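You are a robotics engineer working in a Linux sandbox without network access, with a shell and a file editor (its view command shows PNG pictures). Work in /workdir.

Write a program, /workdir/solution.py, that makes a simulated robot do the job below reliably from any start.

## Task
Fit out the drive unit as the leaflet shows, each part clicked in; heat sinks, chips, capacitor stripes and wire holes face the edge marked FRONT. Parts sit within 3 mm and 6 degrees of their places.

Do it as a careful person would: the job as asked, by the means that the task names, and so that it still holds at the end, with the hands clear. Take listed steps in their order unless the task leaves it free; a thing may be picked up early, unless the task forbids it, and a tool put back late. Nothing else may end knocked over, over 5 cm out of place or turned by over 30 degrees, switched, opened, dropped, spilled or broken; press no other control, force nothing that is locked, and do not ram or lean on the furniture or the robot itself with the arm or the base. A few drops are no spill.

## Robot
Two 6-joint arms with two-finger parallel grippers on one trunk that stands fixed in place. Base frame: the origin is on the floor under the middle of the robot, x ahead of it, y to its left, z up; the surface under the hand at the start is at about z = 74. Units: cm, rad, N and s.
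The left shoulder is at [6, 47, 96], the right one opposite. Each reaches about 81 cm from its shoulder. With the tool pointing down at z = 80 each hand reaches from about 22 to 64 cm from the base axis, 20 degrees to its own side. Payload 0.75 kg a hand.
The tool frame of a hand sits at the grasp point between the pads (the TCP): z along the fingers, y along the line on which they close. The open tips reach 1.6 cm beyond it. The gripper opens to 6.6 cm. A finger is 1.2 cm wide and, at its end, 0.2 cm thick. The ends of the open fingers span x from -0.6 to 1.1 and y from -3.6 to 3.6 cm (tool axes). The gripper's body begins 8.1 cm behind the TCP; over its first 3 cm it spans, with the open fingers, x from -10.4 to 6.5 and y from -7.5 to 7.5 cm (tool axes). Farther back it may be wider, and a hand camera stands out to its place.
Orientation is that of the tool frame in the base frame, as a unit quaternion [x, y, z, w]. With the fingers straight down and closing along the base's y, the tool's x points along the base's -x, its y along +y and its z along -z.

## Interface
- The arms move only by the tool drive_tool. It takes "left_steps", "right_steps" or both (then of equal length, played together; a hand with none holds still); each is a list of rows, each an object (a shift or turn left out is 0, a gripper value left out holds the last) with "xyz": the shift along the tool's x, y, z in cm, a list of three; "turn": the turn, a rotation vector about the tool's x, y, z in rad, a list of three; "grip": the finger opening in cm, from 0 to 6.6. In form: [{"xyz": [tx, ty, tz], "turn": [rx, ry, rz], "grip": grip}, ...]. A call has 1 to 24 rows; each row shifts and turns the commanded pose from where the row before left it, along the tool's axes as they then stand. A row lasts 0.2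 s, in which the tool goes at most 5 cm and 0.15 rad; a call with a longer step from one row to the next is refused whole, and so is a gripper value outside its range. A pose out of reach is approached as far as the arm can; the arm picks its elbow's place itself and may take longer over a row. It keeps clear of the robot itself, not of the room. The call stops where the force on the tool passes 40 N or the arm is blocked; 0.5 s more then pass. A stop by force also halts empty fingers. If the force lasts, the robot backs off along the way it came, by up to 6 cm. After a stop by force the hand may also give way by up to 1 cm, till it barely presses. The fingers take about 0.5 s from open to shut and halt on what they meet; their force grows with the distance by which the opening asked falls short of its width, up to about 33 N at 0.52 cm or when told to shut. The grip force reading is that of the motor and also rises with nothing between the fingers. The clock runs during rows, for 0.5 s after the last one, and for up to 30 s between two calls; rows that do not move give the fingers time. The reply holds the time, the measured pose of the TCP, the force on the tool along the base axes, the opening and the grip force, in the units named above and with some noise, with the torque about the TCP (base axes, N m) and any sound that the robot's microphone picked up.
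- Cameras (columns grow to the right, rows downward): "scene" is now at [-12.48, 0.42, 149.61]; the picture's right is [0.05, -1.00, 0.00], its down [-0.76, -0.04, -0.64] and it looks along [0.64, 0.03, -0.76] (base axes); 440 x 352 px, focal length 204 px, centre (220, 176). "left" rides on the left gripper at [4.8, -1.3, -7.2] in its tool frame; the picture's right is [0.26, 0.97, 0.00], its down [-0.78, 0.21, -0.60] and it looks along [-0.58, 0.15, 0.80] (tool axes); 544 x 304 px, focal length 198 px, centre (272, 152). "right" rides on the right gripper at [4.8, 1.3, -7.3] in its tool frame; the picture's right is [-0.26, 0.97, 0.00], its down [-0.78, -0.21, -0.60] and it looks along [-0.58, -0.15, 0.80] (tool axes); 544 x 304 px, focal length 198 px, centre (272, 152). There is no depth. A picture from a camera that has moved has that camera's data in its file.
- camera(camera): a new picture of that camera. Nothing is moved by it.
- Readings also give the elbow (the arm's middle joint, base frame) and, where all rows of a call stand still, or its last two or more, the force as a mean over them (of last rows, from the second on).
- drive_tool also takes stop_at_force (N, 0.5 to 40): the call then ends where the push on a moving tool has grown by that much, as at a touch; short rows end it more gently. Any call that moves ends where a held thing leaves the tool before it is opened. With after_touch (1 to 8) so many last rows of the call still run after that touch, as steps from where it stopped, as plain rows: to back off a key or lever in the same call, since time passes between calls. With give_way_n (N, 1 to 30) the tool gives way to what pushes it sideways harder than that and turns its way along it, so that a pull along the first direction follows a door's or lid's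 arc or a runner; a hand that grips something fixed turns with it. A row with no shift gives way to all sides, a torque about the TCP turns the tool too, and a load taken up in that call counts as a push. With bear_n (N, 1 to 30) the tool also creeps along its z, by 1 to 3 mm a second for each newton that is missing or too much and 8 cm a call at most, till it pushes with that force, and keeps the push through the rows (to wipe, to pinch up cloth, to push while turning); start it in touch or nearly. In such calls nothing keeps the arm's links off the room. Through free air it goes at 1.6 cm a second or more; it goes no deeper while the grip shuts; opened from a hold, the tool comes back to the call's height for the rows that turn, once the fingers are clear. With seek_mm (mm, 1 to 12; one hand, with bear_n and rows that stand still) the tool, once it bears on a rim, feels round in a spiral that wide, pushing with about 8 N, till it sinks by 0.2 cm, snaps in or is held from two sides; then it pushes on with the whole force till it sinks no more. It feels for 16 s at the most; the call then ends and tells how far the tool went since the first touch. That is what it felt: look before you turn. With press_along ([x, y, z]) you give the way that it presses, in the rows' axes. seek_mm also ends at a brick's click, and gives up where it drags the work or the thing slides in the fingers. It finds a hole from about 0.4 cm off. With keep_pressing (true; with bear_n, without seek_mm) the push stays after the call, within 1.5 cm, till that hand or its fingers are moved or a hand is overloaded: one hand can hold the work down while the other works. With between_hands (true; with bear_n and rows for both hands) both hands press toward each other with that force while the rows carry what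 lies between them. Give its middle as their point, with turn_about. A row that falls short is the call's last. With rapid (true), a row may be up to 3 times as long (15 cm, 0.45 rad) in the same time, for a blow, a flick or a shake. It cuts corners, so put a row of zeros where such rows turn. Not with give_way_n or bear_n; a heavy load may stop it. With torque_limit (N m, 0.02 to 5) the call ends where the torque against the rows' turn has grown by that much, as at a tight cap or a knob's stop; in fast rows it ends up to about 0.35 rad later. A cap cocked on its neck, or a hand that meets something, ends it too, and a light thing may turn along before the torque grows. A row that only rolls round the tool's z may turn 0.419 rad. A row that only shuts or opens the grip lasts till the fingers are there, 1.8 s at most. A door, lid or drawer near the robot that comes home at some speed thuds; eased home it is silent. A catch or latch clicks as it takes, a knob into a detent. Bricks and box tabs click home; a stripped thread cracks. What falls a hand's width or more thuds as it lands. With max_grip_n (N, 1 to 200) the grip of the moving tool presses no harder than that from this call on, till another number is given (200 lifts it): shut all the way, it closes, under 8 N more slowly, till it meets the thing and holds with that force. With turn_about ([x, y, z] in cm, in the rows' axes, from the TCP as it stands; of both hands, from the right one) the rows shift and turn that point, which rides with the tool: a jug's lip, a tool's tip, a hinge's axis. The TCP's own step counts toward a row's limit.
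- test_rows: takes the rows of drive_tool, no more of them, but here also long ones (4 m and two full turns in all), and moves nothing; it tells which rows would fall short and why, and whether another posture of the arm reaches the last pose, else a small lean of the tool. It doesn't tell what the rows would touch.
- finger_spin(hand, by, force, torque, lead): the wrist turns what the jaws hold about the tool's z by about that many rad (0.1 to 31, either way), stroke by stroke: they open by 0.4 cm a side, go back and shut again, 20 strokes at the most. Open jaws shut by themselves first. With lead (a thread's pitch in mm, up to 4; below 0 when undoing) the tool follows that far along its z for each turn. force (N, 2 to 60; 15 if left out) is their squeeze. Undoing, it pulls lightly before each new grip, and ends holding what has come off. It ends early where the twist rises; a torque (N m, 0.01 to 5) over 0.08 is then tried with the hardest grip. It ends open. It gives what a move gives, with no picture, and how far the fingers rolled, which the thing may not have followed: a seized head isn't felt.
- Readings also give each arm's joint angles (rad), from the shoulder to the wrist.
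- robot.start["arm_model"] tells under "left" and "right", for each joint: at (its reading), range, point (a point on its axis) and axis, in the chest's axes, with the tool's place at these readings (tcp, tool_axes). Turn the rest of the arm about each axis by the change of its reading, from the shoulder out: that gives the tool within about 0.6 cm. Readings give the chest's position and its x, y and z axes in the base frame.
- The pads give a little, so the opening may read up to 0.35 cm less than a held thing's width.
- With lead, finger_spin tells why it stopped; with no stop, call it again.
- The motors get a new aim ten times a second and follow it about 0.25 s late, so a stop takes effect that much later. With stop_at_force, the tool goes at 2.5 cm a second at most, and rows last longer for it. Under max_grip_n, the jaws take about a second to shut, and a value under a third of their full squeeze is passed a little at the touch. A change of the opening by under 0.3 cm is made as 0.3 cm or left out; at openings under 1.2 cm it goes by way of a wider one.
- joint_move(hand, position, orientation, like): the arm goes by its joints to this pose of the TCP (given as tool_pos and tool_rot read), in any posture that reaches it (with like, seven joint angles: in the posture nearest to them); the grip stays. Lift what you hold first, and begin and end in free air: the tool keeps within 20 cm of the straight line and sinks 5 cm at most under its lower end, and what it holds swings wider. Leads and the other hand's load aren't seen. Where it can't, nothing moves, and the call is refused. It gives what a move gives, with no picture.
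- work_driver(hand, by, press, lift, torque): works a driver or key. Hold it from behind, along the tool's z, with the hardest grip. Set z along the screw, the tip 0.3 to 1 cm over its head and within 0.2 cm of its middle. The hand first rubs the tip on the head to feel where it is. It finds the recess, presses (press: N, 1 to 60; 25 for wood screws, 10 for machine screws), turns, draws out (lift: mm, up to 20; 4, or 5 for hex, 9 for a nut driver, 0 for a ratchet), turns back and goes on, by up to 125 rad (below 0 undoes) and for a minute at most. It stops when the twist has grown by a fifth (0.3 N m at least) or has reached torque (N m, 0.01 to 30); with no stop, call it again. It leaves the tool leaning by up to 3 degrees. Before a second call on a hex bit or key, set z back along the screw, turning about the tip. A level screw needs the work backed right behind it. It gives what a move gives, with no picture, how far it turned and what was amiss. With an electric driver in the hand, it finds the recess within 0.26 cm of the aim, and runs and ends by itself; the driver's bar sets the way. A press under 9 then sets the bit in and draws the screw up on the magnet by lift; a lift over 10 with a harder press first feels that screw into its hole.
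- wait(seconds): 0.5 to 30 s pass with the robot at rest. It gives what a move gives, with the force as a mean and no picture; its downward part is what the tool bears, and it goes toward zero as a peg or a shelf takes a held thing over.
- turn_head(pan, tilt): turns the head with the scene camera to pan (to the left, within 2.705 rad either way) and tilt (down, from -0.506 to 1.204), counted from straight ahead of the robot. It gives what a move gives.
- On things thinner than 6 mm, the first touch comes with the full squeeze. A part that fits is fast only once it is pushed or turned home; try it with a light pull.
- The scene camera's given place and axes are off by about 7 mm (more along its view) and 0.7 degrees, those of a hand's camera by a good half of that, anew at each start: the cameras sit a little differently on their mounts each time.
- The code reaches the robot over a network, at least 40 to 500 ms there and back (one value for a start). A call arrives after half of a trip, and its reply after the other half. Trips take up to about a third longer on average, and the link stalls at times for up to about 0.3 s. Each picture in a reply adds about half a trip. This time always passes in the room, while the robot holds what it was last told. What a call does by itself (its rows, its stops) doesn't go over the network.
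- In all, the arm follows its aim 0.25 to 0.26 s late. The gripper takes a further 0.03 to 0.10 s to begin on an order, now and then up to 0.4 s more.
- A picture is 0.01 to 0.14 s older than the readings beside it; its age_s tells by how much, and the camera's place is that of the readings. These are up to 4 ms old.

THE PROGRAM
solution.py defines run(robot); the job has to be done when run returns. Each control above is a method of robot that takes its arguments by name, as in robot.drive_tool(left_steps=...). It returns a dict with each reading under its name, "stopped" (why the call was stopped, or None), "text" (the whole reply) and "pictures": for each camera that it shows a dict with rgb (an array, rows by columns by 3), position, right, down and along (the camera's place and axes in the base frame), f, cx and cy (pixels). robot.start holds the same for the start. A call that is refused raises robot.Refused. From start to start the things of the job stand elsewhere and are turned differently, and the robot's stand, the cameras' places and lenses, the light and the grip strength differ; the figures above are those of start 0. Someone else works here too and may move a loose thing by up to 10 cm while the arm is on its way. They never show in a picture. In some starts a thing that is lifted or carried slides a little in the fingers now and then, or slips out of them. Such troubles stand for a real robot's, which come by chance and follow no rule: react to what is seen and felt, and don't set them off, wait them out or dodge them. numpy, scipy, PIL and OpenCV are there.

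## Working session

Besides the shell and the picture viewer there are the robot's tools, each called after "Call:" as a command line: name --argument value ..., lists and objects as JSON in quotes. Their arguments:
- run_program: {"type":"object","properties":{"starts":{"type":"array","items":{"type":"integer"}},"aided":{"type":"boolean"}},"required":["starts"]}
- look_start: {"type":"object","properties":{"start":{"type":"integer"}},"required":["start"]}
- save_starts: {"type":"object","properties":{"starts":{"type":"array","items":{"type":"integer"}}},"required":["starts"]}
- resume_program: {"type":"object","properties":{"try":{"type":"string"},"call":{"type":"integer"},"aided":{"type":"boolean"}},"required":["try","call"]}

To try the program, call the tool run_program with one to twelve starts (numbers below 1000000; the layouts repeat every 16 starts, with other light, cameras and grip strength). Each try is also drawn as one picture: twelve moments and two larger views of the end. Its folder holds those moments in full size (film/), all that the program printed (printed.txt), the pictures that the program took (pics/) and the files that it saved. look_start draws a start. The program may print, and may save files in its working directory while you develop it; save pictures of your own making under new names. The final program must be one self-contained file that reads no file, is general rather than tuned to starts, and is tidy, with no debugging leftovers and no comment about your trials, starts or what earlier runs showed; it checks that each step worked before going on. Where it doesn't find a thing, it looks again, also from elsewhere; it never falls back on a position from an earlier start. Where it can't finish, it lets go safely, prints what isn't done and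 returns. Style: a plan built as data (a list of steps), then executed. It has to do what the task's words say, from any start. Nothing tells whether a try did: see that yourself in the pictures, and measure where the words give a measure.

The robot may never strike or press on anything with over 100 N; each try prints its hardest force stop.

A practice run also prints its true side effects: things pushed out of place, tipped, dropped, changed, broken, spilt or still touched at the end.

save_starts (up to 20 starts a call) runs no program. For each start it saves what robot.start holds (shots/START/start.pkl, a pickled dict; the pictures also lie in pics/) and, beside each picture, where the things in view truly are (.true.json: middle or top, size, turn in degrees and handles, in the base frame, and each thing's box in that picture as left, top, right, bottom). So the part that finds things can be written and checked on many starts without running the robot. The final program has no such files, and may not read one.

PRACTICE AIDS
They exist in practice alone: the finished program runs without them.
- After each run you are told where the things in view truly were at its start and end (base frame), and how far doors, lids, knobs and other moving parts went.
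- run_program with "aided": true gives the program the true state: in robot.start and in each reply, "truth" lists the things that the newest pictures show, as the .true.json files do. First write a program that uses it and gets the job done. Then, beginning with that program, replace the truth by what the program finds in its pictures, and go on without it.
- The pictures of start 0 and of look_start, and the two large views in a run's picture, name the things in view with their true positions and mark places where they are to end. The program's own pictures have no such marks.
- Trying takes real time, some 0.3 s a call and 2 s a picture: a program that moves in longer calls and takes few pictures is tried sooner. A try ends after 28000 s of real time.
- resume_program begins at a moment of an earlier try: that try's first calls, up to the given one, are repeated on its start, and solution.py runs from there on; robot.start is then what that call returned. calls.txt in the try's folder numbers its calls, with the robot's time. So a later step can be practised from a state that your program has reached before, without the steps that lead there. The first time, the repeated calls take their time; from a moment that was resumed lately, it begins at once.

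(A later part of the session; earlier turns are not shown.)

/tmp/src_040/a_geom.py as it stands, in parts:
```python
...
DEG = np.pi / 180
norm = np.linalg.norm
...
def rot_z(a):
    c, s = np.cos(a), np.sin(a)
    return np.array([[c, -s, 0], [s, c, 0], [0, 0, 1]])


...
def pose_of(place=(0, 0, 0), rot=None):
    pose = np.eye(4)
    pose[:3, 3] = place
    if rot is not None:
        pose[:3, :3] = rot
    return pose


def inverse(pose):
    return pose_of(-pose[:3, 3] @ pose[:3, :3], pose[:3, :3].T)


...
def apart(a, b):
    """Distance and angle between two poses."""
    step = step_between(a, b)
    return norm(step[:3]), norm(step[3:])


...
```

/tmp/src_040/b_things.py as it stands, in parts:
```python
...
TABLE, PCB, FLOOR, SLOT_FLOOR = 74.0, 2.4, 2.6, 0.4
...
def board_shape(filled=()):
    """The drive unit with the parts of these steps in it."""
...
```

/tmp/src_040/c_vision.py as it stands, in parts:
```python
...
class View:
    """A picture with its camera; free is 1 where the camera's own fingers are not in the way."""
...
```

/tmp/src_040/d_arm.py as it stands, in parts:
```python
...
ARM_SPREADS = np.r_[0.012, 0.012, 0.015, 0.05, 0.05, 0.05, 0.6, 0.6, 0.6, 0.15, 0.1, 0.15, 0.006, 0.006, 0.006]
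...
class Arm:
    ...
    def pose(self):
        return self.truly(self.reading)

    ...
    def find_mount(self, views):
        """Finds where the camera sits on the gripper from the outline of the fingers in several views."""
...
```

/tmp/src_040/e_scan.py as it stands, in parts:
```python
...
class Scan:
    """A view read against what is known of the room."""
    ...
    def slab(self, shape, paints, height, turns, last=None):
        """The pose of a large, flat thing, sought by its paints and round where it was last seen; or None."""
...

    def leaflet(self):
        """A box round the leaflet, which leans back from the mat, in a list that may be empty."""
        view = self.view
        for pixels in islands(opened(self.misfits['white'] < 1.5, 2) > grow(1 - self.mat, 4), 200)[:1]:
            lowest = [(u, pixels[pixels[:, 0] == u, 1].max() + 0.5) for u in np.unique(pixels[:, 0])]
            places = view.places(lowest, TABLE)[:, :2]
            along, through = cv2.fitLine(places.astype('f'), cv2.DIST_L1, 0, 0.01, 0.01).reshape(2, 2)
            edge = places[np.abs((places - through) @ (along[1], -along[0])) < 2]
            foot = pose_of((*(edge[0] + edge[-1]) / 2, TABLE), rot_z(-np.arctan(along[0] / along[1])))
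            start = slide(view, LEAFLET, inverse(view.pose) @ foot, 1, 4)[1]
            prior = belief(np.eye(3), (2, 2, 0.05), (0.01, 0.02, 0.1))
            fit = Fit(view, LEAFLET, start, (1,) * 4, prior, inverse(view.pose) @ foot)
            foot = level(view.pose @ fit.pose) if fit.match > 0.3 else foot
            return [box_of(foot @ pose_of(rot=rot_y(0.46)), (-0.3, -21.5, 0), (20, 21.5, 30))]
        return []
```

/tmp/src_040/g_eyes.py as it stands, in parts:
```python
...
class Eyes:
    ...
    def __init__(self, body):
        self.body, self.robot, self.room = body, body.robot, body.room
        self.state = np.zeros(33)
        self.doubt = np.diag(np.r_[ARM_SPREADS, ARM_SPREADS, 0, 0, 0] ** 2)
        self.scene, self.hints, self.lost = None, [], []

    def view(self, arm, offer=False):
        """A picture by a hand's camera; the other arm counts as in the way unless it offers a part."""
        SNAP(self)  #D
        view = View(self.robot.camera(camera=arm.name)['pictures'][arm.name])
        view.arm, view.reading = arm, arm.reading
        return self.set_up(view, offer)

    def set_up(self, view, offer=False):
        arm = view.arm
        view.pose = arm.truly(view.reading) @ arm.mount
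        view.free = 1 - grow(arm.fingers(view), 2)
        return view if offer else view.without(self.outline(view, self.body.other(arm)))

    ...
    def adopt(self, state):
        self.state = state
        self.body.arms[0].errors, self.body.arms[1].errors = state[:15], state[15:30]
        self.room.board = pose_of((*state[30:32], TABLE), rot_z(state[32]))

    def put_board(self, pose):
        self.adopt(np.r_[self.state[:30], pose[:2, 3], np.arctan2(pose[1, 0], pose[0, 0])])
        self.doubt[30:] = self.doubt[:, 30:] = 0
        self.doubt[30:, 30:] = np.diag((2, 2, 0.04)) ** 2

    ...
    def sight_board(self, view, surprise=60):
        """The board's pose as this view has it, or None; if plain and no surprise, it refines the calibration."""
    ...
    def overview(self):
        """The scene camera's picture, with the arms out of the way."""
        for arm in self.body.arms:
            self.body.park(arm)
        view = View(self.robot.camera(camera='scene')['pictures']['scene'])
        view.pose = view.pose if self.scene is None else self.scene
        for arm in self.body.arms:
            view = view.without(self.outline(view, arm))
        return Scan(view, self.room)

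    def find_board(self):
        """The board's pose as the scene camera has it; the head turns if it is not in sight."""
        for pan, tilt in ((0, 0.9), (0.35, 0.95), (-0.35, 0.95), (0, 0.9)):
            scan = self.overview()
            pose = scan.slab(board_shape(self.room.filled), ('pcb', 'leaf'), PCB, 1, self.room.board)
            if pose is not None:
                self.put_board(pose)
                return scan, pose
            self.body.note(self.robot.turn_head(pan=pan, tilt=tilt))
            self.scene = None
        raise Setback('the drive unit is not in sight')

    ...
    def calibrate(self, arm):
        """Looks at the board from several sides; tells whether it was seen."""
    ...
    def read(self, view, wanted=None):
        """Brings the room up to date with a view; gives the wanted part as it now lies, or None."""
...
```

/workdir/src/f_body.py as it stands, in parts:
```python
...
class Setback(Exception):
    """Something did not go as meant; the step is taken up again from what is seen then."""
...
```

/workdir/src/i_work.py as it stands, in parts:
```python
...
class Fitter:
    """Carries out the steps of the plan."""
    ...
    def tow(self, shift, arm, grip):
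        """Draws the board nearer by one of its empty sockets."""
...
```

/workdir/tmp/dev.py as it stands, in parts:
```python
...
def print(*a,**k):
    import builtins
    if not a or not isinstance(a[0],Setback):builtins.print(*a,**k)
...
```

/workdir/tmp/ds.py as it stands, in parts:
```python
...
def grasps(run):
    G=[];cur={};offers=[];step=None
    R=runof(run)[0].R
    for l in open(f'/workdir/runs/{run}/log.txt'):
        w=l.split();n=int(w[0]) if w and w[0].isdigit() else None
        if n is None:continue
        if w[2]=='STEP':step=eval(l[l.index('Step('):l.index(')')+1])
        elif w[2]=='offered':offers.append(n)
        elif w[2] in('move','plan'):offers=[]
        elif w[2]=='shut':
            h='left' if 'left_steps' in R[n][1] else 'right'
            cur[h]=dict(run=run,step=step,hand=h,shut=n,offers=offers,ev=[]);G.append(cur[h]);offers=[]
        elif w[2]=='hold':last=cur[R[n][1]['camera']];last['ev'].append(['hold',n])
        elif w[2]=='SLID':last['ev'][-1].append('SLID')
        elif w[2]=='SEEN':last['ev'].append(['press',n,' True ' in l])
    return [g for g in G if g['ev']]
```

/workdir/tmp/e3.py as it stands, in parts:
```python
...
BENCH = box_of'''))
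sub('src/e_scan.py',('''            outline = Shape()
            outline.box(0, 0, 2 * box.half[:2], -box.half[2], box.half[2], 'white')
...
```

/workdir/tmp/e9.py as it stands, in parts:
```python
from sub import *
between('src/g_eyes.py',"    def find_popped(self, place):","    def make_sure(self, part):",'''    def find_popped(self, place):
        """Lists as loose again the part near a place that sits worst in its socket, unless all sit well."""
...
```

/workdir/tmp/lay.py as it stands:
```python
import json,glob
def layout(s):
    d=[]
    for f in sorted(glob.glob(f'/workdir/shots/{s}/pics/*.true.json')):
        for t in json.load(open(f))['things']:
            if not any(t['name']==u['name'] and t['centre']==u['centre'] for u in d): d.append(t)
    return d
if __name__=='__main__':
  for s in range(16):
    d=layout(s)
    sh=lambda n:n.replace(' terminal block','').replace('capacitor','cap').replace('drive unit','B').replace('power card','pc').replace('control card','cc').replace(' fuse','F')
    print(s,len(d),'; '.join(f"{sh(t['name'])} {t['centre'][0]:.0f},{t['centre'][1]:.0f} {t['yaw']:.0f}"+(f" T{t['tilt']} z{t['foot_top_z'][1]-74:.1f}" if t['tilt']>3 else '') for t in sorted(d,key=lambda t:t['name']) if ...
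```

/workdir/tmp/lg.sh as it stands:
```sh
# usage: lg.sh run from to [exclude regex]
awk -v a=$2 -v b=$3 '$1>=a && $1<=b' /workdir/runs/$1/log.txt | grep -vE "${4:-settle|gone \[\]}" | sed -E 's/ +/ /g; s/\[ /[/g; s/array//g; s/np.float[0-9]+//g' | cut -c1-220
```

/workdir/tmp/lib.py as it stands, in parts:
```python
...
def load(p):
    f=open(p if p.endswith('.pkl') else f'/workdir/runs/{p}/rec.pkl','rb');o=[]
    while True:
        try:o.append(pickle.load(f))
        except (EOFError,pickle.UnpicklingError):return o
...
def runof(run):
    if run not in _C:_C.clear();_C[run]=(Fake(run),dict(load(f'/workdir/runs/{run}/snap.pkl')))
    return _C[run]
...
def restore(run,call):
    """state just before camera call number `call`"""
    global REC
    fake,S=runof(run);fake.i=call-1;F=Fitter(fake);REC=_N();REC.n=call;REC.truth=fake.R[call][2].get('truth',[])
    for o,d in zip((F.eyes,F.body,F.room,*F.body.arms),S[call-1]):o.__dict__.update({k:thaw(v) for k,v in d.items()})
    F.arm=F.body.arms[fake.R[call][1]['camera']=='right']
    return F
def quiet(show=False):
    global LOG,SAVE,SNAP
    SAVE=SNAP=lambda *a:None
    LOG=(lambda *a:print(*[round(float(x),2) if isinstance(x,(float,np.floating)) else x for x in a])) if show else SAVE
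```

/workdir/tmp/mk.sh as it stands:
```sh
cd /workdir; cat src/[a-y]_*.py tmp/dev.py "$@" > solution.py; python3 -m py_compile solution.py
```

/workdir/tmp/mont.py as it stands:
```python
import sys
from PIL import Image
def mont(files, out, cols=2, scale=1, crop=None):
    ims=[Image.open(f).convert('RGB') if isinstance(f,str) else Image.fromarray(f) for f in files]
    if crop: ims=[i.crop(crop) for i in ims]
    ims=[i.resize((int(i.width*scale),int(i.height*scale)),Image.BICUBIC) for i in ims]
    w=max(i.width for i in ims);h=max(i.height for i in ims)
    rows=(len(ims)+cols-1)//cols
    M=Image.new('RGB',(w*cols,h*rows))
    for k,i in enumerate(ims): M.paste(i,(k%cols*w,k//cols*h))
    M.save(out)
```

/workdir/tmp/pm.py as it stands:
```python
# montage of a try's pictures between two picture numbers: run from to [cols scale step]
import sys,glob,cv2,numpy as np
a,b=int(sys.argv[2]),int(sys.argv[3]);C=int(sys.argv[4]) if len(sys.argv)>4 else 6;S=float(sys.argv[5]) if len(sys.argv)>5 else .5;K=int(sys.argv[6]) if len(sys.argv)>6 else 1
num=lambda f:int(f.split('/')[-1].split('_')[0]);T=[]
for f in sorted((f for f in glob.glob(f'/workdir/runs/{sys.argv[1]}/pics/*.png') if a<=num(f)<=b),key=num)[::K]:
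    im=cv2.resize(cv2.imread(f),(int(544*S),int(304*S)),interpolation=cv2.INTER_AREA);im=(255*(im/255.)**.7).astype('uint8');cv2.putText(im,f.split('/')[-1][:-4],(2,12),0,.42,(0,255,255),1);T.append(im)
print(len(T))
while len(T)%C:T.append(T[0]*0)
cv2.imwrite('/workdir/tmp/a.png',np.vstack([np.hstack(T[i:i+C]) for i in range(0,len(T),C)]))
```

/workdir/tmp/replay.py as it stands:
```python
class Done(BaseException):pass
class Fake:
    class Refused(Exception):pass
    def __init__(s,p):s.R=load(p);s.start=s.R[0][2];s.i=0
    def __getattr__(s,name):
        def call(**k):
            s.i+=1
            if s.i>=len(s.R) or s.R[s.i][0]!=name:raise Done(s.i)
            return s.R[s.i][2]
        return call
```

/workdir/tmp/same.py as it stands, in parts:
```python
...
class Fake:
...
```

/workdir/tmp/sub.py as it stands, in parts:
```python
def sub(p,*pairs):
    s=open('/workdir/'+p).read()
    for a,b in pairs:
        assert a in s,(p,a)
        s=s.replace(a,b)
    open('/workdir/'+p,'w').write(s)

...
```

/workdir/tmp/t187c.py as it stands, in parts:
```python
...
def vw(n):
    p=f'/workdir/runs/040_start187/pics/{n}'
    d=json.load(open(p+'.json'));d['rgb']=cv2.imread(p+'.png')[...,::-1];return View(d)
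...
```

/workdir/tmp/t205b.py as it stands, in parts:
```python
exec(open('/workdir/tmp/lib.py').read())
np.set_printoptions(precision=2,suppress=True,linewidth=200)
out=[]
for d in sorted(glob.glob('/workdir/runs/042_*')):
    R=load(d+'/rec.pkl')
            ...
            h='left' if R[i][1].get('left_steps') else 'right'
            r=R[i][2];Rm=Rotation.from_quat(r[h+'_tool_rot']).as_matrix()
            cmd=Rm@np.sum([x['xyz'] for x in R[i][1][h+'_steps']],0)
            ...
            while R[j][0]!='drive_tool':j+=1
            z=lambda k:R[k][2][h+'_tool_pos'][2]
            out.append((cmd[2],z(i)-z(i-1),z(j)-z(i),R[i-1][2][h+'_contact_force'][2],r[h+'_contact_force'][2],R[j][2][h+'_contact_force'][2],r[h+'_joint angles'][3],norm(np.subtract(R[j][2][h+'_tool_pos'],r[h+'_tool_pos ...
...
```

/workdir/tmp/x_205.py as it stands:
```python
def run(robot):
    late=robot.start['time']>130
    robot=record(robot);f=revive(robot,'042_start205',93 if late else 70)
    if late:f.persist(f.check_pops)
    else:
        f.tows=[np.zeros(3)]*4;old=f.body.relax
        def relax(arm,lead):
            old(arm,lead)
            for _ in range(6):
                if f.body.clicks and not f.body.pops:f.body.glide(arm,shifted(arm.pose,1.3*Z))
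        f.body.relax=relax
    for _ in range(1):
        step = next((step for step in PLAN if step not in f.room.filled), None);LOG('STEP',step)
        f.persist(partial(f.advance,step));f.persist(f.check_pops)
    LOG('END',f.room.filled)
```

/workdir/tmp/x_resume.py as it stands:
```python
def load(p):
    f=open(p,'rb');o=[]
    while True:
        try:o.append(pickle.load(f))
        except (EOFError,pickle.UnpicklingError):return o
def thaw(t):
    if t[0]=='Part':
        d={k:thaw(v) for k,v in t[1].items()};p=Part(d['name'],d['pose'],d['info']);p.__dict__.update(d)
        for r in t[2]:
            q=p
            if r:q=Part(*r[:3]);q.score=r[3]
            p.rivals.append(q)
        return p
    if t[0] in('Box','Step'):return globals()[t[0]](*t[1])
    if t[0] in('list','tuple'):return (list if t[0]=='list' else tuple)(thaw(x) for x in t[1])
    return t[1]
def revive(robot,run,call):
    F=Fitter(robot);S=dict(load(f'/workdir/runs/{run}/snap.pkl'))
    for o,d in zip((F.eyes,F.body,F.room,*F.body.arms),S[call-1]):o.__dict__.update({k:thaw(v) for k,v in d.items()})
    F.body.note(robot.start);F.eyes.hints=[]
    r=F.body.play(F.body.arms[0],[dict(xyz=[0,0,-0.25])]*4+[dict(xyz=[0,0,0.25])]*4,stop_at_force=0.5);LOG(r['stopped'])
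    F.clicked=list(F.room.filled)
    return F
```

```bash
cd /workdir; cp /tmp/final_040.py solution.py; for r in 044 045; do echo == $r; sh tmp/lg.sh ${r}_start205 0 400 'settle|gone \[\]|hold firm|press|board|tray|slot' | head -40; done
```

```text
== 044
1 119 << ["stopped in row 3 (left hand): the force on the tool changed by as much as was asked; the commanded pose now lies on the row's line, as far along as the tool got"]
1 119 stopped in row 3 (left hand): the force on the tool changed by as much as was asked; the commanded pose now lies on the row's line, as far along as the tool got
1 119 STEP Step(part='power card', x=-10.0, y=7.2)
1 119 move 0 0.94 0
== 045
1 146 << ["stopped in row 2 (left hand): the force on the tool changed by as much as was asked; the commanded pose now lies on the row's line, as far along as the tool got"]
1 146 stopped in row 2 (left hand): the force on the tool changed by as much as was asked; the commanded pose now lies on the row's line, as far along as the tool got
3 147 LOOKED power card True 0.9 1.79 [-0.07 0.09 0.82 -0.81 0.13 1. ] 0.84
3 147 STEP Step(part='power card', x=-10.0, y=7.2)
3 147 plan 0 2.93 pick 0.56 skew 0.0 left close[0. -1. 0.] along[0.61 0. -0.79] tip[0.3 -0.5 3.5]
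6 154 wanted ('power card', 0.89, 2.6, ([0.01, 0.05, 0.84, -0.57, -0.5 , 0.77]), 1)
6 154 cost 0.56 0.55 sunk 0.0
12 162 shut 1.1 1.23 [-0.04 0.02 -0. 0.04 0.01 -0.04]
16 167 tow [-3.38 1.23 0. ] 0 1.12 0.04 close[1. 0. 0.] along[0. 0.38 -0.92] tip[-1.4 -2.3 3. ]
27 187 towing [-0.16 -0.15 -0.03] 3.36 [21.3, 17.6, -4.9]
28 189 towing [-0.91 -0.2 -0. ] 3.36 [21.5, 9.7, -4.9]
29 192 towing [-2.18 0.3 -0.01] 3.36 [14.4, -1.7, -2.3]
30 194 towing [-3.06 0.9 0.02] 3.38 [6.4, -10.1, -4.5]
31 195 towing [-3.17 0.98 0.05] 3.36 [14.3, -2.2, -0.8]
35 199 TOWED [-3.09 1.1 0. ] [-1.37 -2.99 0.03 0.08 0.22 -1.04]
35 199 move 0 1.62 0
42 216 over [0.12 -0. 1.79 -0.05 -0.02 0.34]
53 227 << ['heard: snap']
56 229 SEEN power card True [0.01 0.03 -0.01 -0.63 -0.02 0.94] lean 37.77 [('true', ([-0.08, -0.76, 0. ]), 1.0, 1)]
58 232 END (Step(part='power card', x=-10.0, y=7.2),)
```

```bash
cd /workdir && sed -i 's/f.body.relax=relax/Body.relax=staticmethod(relax)/' tmp/x_205.py && sh tmp/mk.sh tmp/x_resume.py tmp/x_205.py
```

```text
(no output)
```

Call:
resume_program --try "042_start205" --call 69 --aided true

```text
start 205: the program ran to its end; ended at 248 s after 96 calls; force stops 0; side effects: none; picture: runs/046_start205/film.png
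truly, at the start (base frame, cm): drive unit middle [50.9, -1.0, 76.0], turned -88.0 degrees; power card middle [57.5, 37.0, 77.0], turned -90.0 degrees; power card middle [57.5, 30.0, 77.0], turned -90.0 degrees; power card middle [57.5, 23.0, 77.0], turned -90.0 degrees; control card middle [52.0, 27.0, 77.0], turned -90.0 degrees; relay middle [64.5, 39.3, 75.8], turned -55.0 degrees; relay middle [45.0, 15.4, 75.4], turned 149.0 degrees; relay middle [35.9, 12.4, 75.8], turned -170.0 degrees; capacitor middle [51.7, -19.5, 76.0], turned 113.0 degrees; capacitor middle [56.3, -29.2, 76.0], turned -40.0 degrees; choke middle [38.6, -19.2, 75.2], turned 109.0 degrees; choke middle [47.2, -26.3, 75.2], turned -67.0 degrees; blue fuse middle [32.2, 44.3, 74.4], turned 154.0 degrees; red fuse middle [34.9, 30.0, 74.4], turned -175.0 degrees; yellow fuse middle [30.5, 22.9, 74.4], turned 41.0 degrees; three-way terminal block middle [63.3, -37.6, 75.3], turned -97.0 degrees
truly, at the end (base frame, cm): drive unit middle [53.3, -2.2, 76.0], turned -84.0 degrees; power card middle [58.6, 8.4, 79.2], turned -84.0 degrees; power card middle [57.5, 30.0, 77.0], turned -90.0 degrees; power card middle [57.5, 23.0, 77.0], turned -90.0 degrees; control card middle [52.0, 27.0, 77.0], turned -90.0 degrees; relay middle [64.5, 39.3, 75.8], turned -55.0 degrees; relay middle [45.0, 15.4, 75.4], turned 149.0 degrees; relay middle [35.9, 12.4, 75.8], turned -170.0 degrees; capacitor middle [51.7, -19.5, 76.0], turned 113.0 degrees; capacitor middle [56.3, -29.2, 76.0], turned -40.0 degrees; choke middle [38.6, -19.2, 75.2], turned 109.0 degrees; choke middle [47.2, -26.3, 75.2], turned -67.0 degrees; blue fuse middle [32.2, 44.3, 74.4], turned 154.0 degrees; red fuse middle [34.9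, 30.0, 74.4], turned -175.0 degrees; yellow fuse middle [30.5, 22.9, 74.4], turned 41.0 degrees; three-way terminal block middle [63.3, -37.6, 75.3], turned -97.0 degrees
```

```bash
cd /workdir; cp /tmp/final_040.py solution.py; sh tmp/lg.sh 046_start205 2 400 'settle|gone \[\]|hold firm|press|board|tray|slot' | head -30; echo; sh tmp/lg.sh 042_start187 425 450 'settle|gone \[\]|hold firm|press|tray|slot'; echo; for d in runs/042_*; do echo $d $(grep offered $d/log.txt | sed 's/[][]//g' | awk '{printf "%.2f:%.1f ",$4,sqrt($5*$5+$6*$6+$7*$7)}'); done
```

```text
10 130 over [-0.08 0.21 1.62 0.03 0.1 0.55]
35 155 << ['heard: snap']
39 160 << ['heard: pop']
40 160 SEEN power card True [0.09 -0.05 2.21 -0.04 0.36 0.63] lean 29.5 [('true', ([0.37, -0.26, 2.3 ]), -1.0, 0)]
42 163 SETBACK the power card did not click in
46 169 INSPECTED [0.02 -0.03 -0.01 -0.58 0.11 -0.39]
46 169 move 2 10.28 1119
46 169 meeting 1.56 [36.25 -0.4 89.17]
50 183 offered 0.8 [0.31 0.08 0.31 -0.16 1.53 -1.41]
52 185 offered 0.75 [0.03 -0.02 -0.07 -0.2 -0.26 0.22]
54 188 shut 1.1 1.23 [0.04 -0.14 -0.02 -0.06 -0.17 0.11]
58 195 move 1 4.78 208
58 195 meeting 1.45 [40.61 -8.88 91.65]
62 206 offered 0.83 [-0.04 -0.45 -0.11 0.14 0.6 1.28]
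64 208 offered 0.86 [-0.02 -0.03 -0.03 0.08 -0.14 -0.17]
67 211 shut 1.1 1.23 [-0.01 0.01 0.15 0.08 -0.15 -0.04]
71 218 move 0 1.77 0
76 227 over [-0.04 0.05 1.7 -0.17 0.09 0.23]
89 240 << ['heard: snap']
92 242 SEEN power card True [0.03 -0.07 -0.07 -0.68 0.13 0.93] lean 37.39 [('true', ([0.02, -0.72, 0. ]), 1.0, 0)]
96 248 LOOKED power card True 0.82 1.72 [0.03 -0.09 -0.01 3.24 -0.23 0.61] 0.25
96 248 END (Step(part='power card', x=-10.0, y=7.2),)

425 707 << ['heard: snap']
427 709 SEEN choke True [-0.04 -0. 0.11 0.67 0.66 -0.43] lean 17.72 [('true', ([0.03, -0.25, 0.1 ]), 0.0, 0)]
429 713 STEP Step(part='choke', x=10.3, y=-2.4) cpu 35.17
429 713 plan 0 2.64 pick 0.51 skew 0.0 right close[0.9 0.4 0. ] along[0.19 -0.46 -0.87] tip[0.1 -0.2 1.3]
431 718 wanted None
431 718 blob [59.23 -18.9 75.5 ] ('choke', ([59.81, -19.24, 75.29]), 'up', ([-0. , -0.01, 1. ]), 0.79, 2.4, 1)
431 718 SETBACK the choke is not where it was
431 718 plan 0 2.75 pick 0.51 skew 0.0 right close[-0.4 0.9 0. ] along[0.46 0.19 -0.87] tip[0.2 0.1 1.3]
433 724 wanted None
433 724 blob [61.75 -18.42 75.5 ] ('choke', ([62.44, -18.12, 75.19]), 'up', ([-0.01, 0.01, 1. ]), 0.79, 2.7, 1)
433 724 SETBACK the choke is not where it was
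433 724 plan 0 3.2 pick 0.5 skew 0.0 right close[0.9 0.4 0. ] along[0.19 -0.46 -0.87] tip[0.1 -0.2 1.3]
435 727 wanted ('choke', 0.76, 2.9, ([-0.04, 0.09, 0.07, -0.06, -0.06, -0.11]), 1)
435 727 cost 0.5 0.5 sunk -0.08
441 736 shut 2.55 2.7 [-0.04 0.13 -0.12 0.05 -0.16 -0. ]
445 741 move 0 1.96 1
447 745 board 0.81 7.07 [-0.03 0.07 0.15 -0.28 0.33 -0.21]
449 748 board 0.63 27.99 [0.08 -0.07 -0.23 0.7 -0.49 0.85]
450 750 over [0.01 0.08 1.2 0.54 0.16 0.12]

runs/042_start187 0.84:0.2 0.79:0.0 0.80:0.3 0.69:0.1 0.76:0.2 0.65:0.2
runs/042_start195 0.70:0.3 0.67:0.2 0.79:0.2 0.76:0.1 0.67:0.2 0.64:0.1
runs/042_start196 0.84:0.2 0.82:0.0 0.83:0.2 0.83:0.1 0.84:0.3 0.63:0.1 0.72:0.2 0.73:0.1 0.75:0.2 0.74:0.1 0.71:0.1 0.58:0.1
runs/042_start197 0.94:0.2 0.87:0.2 0.67:0.4 0.67:0.2 0.78:0.6 0.78:0.1 0.69:0.4 0.67:0.1
runs/042_start199 0.75:0.5 0.75:0.1 0.85:0.3 0.77:0.0 0.78:0.6 0.73:0.1 0.83:0.5 0.78:0.1
runs/042_start200 0.81:0.4 0.78:0.1 0.68:0.1 0.66:0.1 0.73:0.2 0.69:0.1 0.71:0.2 0.71:0.1
runs/042_start201 0.84:0.2 0.83:0.0 0.66:0.3 0.67:0.0
runs/042_start202 0.79:0.2 0.79:0.1 0.75:0.5 0.72:0.1 0.70:0.6 0.69:0.1 0.78:0.5 0.69:0.1
runs/042_start203 0.76:0.0 0.68:0.1 0.74:0.2 0.72:0.2 0.67:0.4 0.63:0.1
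runs/042_start204 0.74:0.5 0.70:0.3 0.75:0.3 0.70:0.1
runs/042_start205
runs/042_start219 0.82:0.3 0.77:0.1 0.83:0.2 0.74:0.1 0.78:0.6 0.66:0.2
```

```bash
cd /workdir && cat > tmp/t187d.py <<'E'
exec(open('/workdir/tmp/lib.py').read())
quiet();np.set_printoptions(precision=2,suppress=True,linewidth=200)
fake,S=runof('042_start187');call=sorted(S)[-1]+1
F=restore('042_start187',call);E=F.eyes;good=E.state.copy();doubt=E.doubt.copy()
print(good)
def pic(n):
    p=f'/workdir/runs/040_start187/pics/{n}'
    d=json.load(open(p+'.json'));d['rgb']=cv2.imread(p+'.png')[...,::-1];return View(d)
st=fake.R[0][2];M={}
for a in F.body.arms:
    M[a.name]=inverse(pose_of(st[a.name+'_tool_pos'],Rotation.from_quat(st[a.name+'_tool_rot']).as_matrix()))@pic('000_'+a.name).pose;a.part=None;a.gap=6.6
F.room.filled=()
for n in '007_left 010_left 013_left 019_right 022_right 025_right 030_left 048_right 050_right 059_left 078_left 106_left'.split():
    a=F.body.arms['right' in n];v=pic(n);v.arm,v.reading=a,v.pose@inverse(M[a.name])
    E.adopt(good.copy());E.doubt=doubt.copy();E.put_board(pose_of((45,0,TABLE),rot_z(36.5*DEG)));E.set_up(v)
    b=E.sight_board(v,200);print(n,round(v.fit.match,2),None if b is None else (b[:3,3],round(np.arctan2(b[1,0],b[0,0])/DEG,1)))
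E
python3 tmp/t187d.py; python3 tmp/pm.py 040_start187 4 106 6 .5
```

```text
[ 0.01 -0.01  0.   -0.01  0.04  0.04 -0.    0.16 -0.47  0.05 -0.    0.1  -0.    0.    0.   -0.01 -0.01  0.01  0.05  0.04  0.01  0.35  0.02 -0.2   0.08  0.01 -0.12  0.   -0.    0.   42.22  0.3   0.66]
007_left 0.73 (array([45.61, -0.48, 73.96]), np.float64(36.6))
010_left 0.63 (array([45.68, -0.53, 73.98]), np.float64(36.6))
013_left 0.74 (array([45.68, -0.38, 73.98]), np.float64(36.7))
019_right 0.79 (array([45.55, -0.58, 73.93]), np.float64(36.6))
022_right 0.7 (array([45.58, -0.71, 74.01]), np.float64(36.6))
025_right 0.7 (array([45.7 , -0.49, 73.97]), np.float64(36.6))
030_left 0.0 None
048_right 0.52 (array([45.7 , -0.47, 73.78]), np.float64(36.6))
050_right 0.0 None
059_left 0.67 (array([42.97,  0.58, 73.97]), np.float64(36.4))
078_left 0.71 (array([42.93,  0.68, 73.94]), np.float64(36.4))
106_left 0.48 (array([45.5 ,  5.6 , 73.98]), np.float64(31.4))
30
```

View /workdir/tmp/a.png

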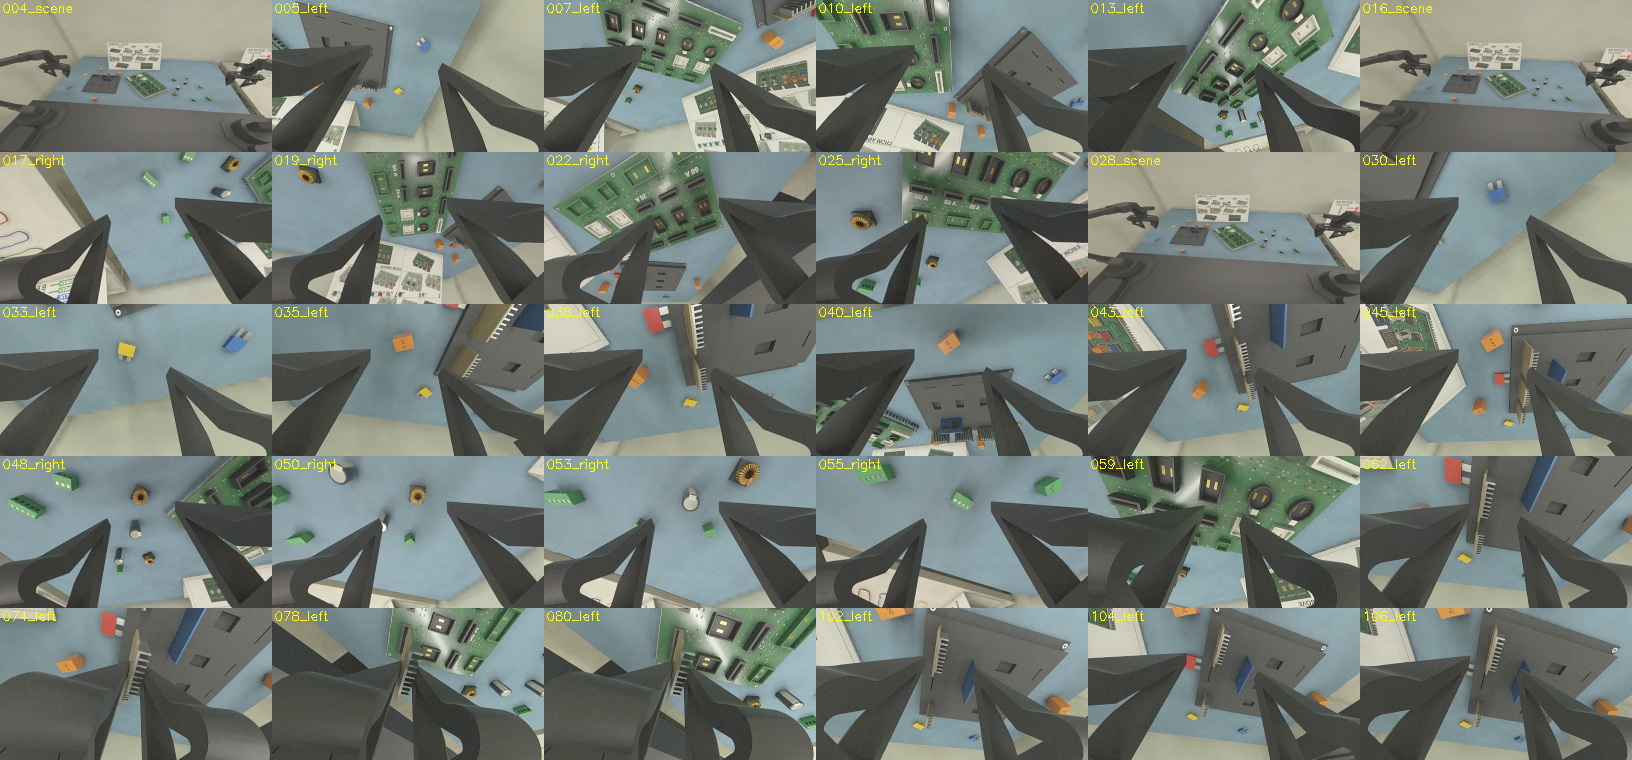

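```bash
cd /workdir && PYTHONPATH=tmp python3 - <<'E'
from sub import sub
sub('src/g_eyes.py',("""        self.state = np.zeros(33)
        self.doubt = np.diag(np.r_[ARM_SPREADS, ARM_SPREADS, 0, 0, 0] ** 2)
        self.scene, self.hints, self.lost = None, [], []
""","""        self.state = self.doubt = self.scene = None
        self.hints, self.lost = [], []
"""),
("""            pose = scan.slab(board_shape(self.room.filled), ('pcb', 'leaf'), PCB, 1, self.room.board)
""","""            pose = scan.board(self.room.board)
"""),
("""        for arm in self.body.arms:
            scan, board = self.find_board()
            self.room.leaflet = scan.leaflet()
            if not self.calibrate(arm):
                raise Setback(f'the {arm.name} camera does not make out the drive unit')
""","""        self.state, self.doubt = np.zeros(33), np.diag(np.r_[ARM_SPREADS, ARM_SPREADS, 0, 0, 0] ** 2)
        scan, board = self.find_board()
        self.room.leaflet = scan.leaflet()
        for arm in self.body.arms:
            if not self.calibrate(arm):
                raise Setback(f'the {arm.name} camera does not make out the drive unit')
        later = self.overview().board(board)
        if later is not None and apart(later, board)[0] > 1:
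            raise Setback('the drive unit has been moved')
"""))
sub('src/e_scan.py',("""    def leaflet(self):""","""    def board(self, last):
        return self.slab(board_shape(self.room.filled), ('pcb', 'leaf'), PCB, 1, last)

    def leaflet(self):"""))
E
cat > tmp/t187e.py <<'E'
exec(open('/workdir/tmp/lib.py').read())
from multiprocessing import Pool
quiet();np.set_printoptions(precision=2,suppress=True,linewidth=200)
def job(arg):
    run,dev,link=arg
    fake=Fake(dev);F=Fitter(fake);E=F.eyes;st=fake.R[0][2];M={}
    fs=sorted((f[:-4] for f in glob.glob(f'/workdir/runs/{run}/pics/*.png')),key=lambda f:int(f.split('/')[-1].split('_')[0]))
    def pic(p):
        d=json.load(open(p+'.json'));d['rgb']=cv2.imread(p+'.png')[...,::-1];return View(d)
    for a in F.body.arms:M[a.name]=inverse(pose_of(st[a.name+'_tool_pos'],Rotation.from_quat(st[a.name+'_tool_rot']).as_matrix()))@pic(f'/workdir/runs/{run}/pics/000_'+a.name).pose
    def hv(p):
        a=F.body.arms['right' in p];v=pic(p);v.arm,v.reading=a,v.pose@inverse(M[a.name]);return v
    fs=fs[3:];sc=[f for f in fs if 'scene' in f]
    E.state,E.doubt=np.zeros(33),np.diag(np.r_[ARM_SPREADS,ARM_SPREADS,0,0,0]**2)
    b=Scan(pic(sc[0]),F.room).board(None);out=[run,link,'scene',round(apart(b,Scan(pic(sc[2]),F.room).board(b))[0],2)]
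    L=[];globals()['LOG']=lambda *a:L.append(a)
    for a,k in zip(F.body.arms,(1,6)):
        if k==1 or not link:E.put_board(b)
        V=[hv(p) for p in fs[k:k+4]];a.find_mount(V)
        for v in V[1:]:E.sight_board(E.set_up(v,True))
    out+=['right cal']+['%.2f/%.0f'%(l[1],l[2]) for l in L[3:]];L.clear()
    if run!=dev:
        F.body.arms[0].gap=3;r=E.sight_board(E.set_up(hv(f'/workdir/runs/{run}/pics/059_left'),True));out+=['moved board accepted as unmoved',r is not None]
    else:
        calls=[int(l.split()[0]) for l in open(f'/workdir/runs/{run}/log.txt') if l.split()[2:3]==['board']][6:]
        s,d=E.state,E.doubt;tow=[int(l.split()[0]) for l in open(f'/workdir/runs/{run}/log.txt') if 'towing' in l]+[1e9]
        for c in sorted(set(c for c in calls if c<tow[0]))[:6]:
            G=restore(run,c);G.eyes.adopt(s);G.eyes.doubt=d;G.eyes.sight_board(G.eyes.view(G.arm));s,d=G.eyes.state,G.eyes.doubt;L[-1]+=(G.arm.name[0],)
    return out+['later']+['%s%.2f/%.0f/%.1f'%(l[-1] if len(l)>4 else '',l[1],l[2],norm(l[3][:2])) for l in L]
runs=[os.path.basename(d) for d in sorted(glob.glob('/workdir/runs/042_*'))]
with Pool(3) as p:
    for o in p.imap(job,[('040_start187','042_start187',0),('040_start187','042_start187',1)]+[(r,r,1) for r in runs]):print(*o)
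E
timeout 550 python3 tmp/t187e.py
```

```text
040_start187 0 scene 0.0 right cal 0.79/3 0.71/2 0.69/3 moved board accepted as unmoved True later 0.71/6/2.3
040_start187 1 scene 0.0 right cal 0.81/3 0.71/2 0.71/3 moved board accepted as unmoved False later 0.42/20/0.1
042_start187 1 scene 0.01 right cal 0.78/3 0.70/2 0.71/3 later r0.52/1/0.1 l0.74/2/0.0
042_start195 1 scene 0.02 right cal 0.80/2 0.78/1 0.69/1 later l0.75/6/0.4 l0.78/2/0.1 r0.85/2/0.1 l0.73/5/0.1 l0.71/2/0.0 l0.71/1/0.1
042_start196 1 scene 0.02 right cal 0.77/3 0.67/12 0.74/4 later l0.76/1/0.1 l0.59/15/0.0 r0.74/10/0.2 l0.74/1/0.0 l0.68/4/0.0 r0.72/14/0.4
042_start197 1 scene 0.05 right cal 0.81/4 0.75/3 0.73/3 later l0.78/2/0.2 l0.81/2/0.1 l0.70/1/0.1 r0.77/4/0.4 r0.73/4/0.2 r0.83/11/0.1
042_start199 1 scene 0.01 right cal 0.83/4 0.78/1 0.84/3 later l0.72/12/0.3 l0.53/14/0.3 l0.79/12/0.2 l0.63/7/0.2 r0.82/13/0.0 r0.85/13/0.2
042_start200 1 scene 0.0 right cal 0.78/1 0.77/3 0.71/1 later l0.73/2/0.1 l0.78/4/0.1 r0.69/1/0.1 r0.63/3/0.2 r0.66/2/0.0 l0.68/10/0.1
042_start201 1 scene 3.03 right cal 0.78/8 0.81/4 0.77/2 later l0.38/33/0.4 l0.42/49/1.5 r0.77/1/0.0 r0.79/5/0.1
042_start202 1 scene 0.02 right cal 0.78/1 0.73/2 0.71/3 later l0.87/53/0.2 l0.83/19/0.2 l0.78/10/0.1 l0.76/5/0.2 r0.71/12/0.3 r0.71/4/0.1
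042_start203 1 scene 0.0 right cal 0.76/2 0.68/4 0.72/4 later l0.79/3/0.4 l0.84/5/0.1 r0.53/1/0.2 l0.77/9/0.1 l0.75/1/0.0 l0.79/16/0.1
042_start204 1 scene 0.02 right cal 0.80/4 0.73/3 0.77/6 later l0.76/3/0.2 r0.66/10/0.2 r0.75/15/0.1 l0.68/3/0.2 l0.68/3/0.1 l0.78/2/0.2
042_start205 1 scene 0.01 right cal 0.83/5 0.73/2 0.78/1 later l0.74/2/0.2 l0.75/1/0.1 r0.74/4/0.1 r0.34/5/0.2 r0.48/9/0.4 r0.28/2/0.1
042_start219 1 scene 0.01 right cal 0.82/3 0.78/6 0.75/1 later l0.82/2/0.1 r0.58/13/0.3 l0.78/8/0.2 l0.76/2/0.1 l0.74/1/0.1 l0.78/5/0.1
```

```bash
cd /workdir && PYTHONPATH=tmp python3 - <<'E'
from sub import sub
sub('src/g_eyes.py',("if later is not None and apart(later, board)[0] > 1:","if later is None or np.greater(apart(later, board), (0.5, 2 * DEG)).any():"))
E
grep -n "^def apart" -A4 src/a_geom.py; sh tmp/final.sh && python3 tmp/unused.py; awk 'length>120' solution.py; grep -nE "LOG|SAVE|SNAP|truth|#D" solution.py; diff /tmp/final_040.py solution.py; cp solution.py /tmp/final_047.py; rm -rf /tmp/src_047; cp -r src /tmp/src_047
```

```text
82:def apart(a, b):
83-    """Distance and angle between two poses."""
84-    step = step_between(a, b)
85-    return norm(step[:3]), norm(step[3:])
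86-
undefined set()
961a962,966
>     def standing_in(self, step):
>         """The parts for a step that stand loose in its socket."""
>         seat = self.board @ seat_of(step)
>         return [part for part in self.parts if part.name == step.part and apart(part.pose, seat)[0] < 2]
> 
1192a1198,1200
>     def board(self, last):
>         return self.slab(board_shape(self.room.filled), ('pcb', 'leaf'), PCB, 1, last)
> 
1409c1417,1418
<         self.relax(arm, lead)
---
>         # Once a part has popped out, the hand stays leaning on it a little.
>         self.relax(arm, lead + arm.strain * bool(self.pops))
1456,1458c1465,1466
<         self.state = np.zeros(33)
<         self.doubt = np.diag(np.r_[ARM_SPREADS, ARM_SPREADS, 0, 0, 0] ** 2)
<         self.scene, self.hints, self.lost = None, [], []
---
>         self.state = self.doubt = self.scene = None
>         self.hints, self.lost = [], []
1556c1564
<             pose = scan.slab(board_shape(self.room.filled), ('pcb', 'leaf'), PCB, 1, self.room.board)
---
>             pose = scan.board(self.room.board)
1595a1604,1606
>         self.state, self.doubt = np.zeros(33), np.diag(np.r_[ARM_SPREADS, ARM_SPREADS, 0, 0, 0] ** 2)
>         scan, board = self.find_board()
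>         self.room.leaflet = scan.leaflet()
1597,1598d1607
<             scan, board = self.find_board()
<             self.room.leaflet = scan.leaflet()
1600a1610,1612
>         later = self.overview().board(board)
>         if later is None or np.greater(apart(later, board), (0.5, 2 * DEG)).any():
>             raise Setback('the drive unit has been moved')
2082c2094
<         """The arm, and the grip on an empty socket, by which to shift the board."""
---
>         """The free arm, and the grip on an empty socket, by which to shift the board."""
2087c2099,2100
<         costs = np.vstack([self.stances(arm, grips, self.room.board[None], self.boxes, 2.5) for arm in self.body.arms])
---
>         arms = [arm for arm in self.body.arms if not arm.part]
>         costs = np.vstack([self.stances(arm, grips, self.room.board[None], self.boxes, 2.5) for arm in arms])
2089c2102
<         return self.body.arms[which], some(grips, grip)
---
>         return arms[which], some(grips, grip)
2281c2294,2295
<             self.eyes.lost.append(planned.middle)
---
>             if planned.name in self.eyes.missing():
>                 self.eyes.lost.append(planned.middle)
2368c2382
<             view = self.check_hold(arm)
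---
>             planned, view = self.room.board, self.check_hold(arm)
2369a2384,2385
>             if apart(planned, self.room.board)[0] > 1 and self.tow_shift(step) is not None:
>                 raise Setback('the drive unit has been moved beyond easy reach')
2389c2405,2406
<             if body.clicks > clicks:
---
>             popped = body.pops and (reached - pose)[2, 3] > 0.6
>             if body.clicks > clicks and not popped:
2402a2420,2425
>     def tow_shift(self, step):
>         """The shift to give the board now, or None; a part that stands loose in its socket would topple."""
>         if len(self.tows) > 3 or self.room.standing_in(step):
>             return None
>         return Planner(self.body, step).tow_shift(sum(self.tows))
> 
2428c2451
<         shift = None if arm or len(self.tows) > 3 else Planner(self.body, step).tow_shift(sum(self.tows))
---
>         shift = self.tow_shift(step)
2430a2454,2455
>         elif shift is not None:
>             self.tow(shift, *Planner(self.body, step).best_tow(shift))
2437,2438d2461
<         elif shift is not None:
<             self.tow(shift, *Planner(self.body, step).best_tow(shift))
2441c2464
<             parts = [part for part in self.room.parts if part.name == step.part]
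---
>             parts = self.room.standing_in(step) or [part for part in self.room.parts if part.name == step.part]
```

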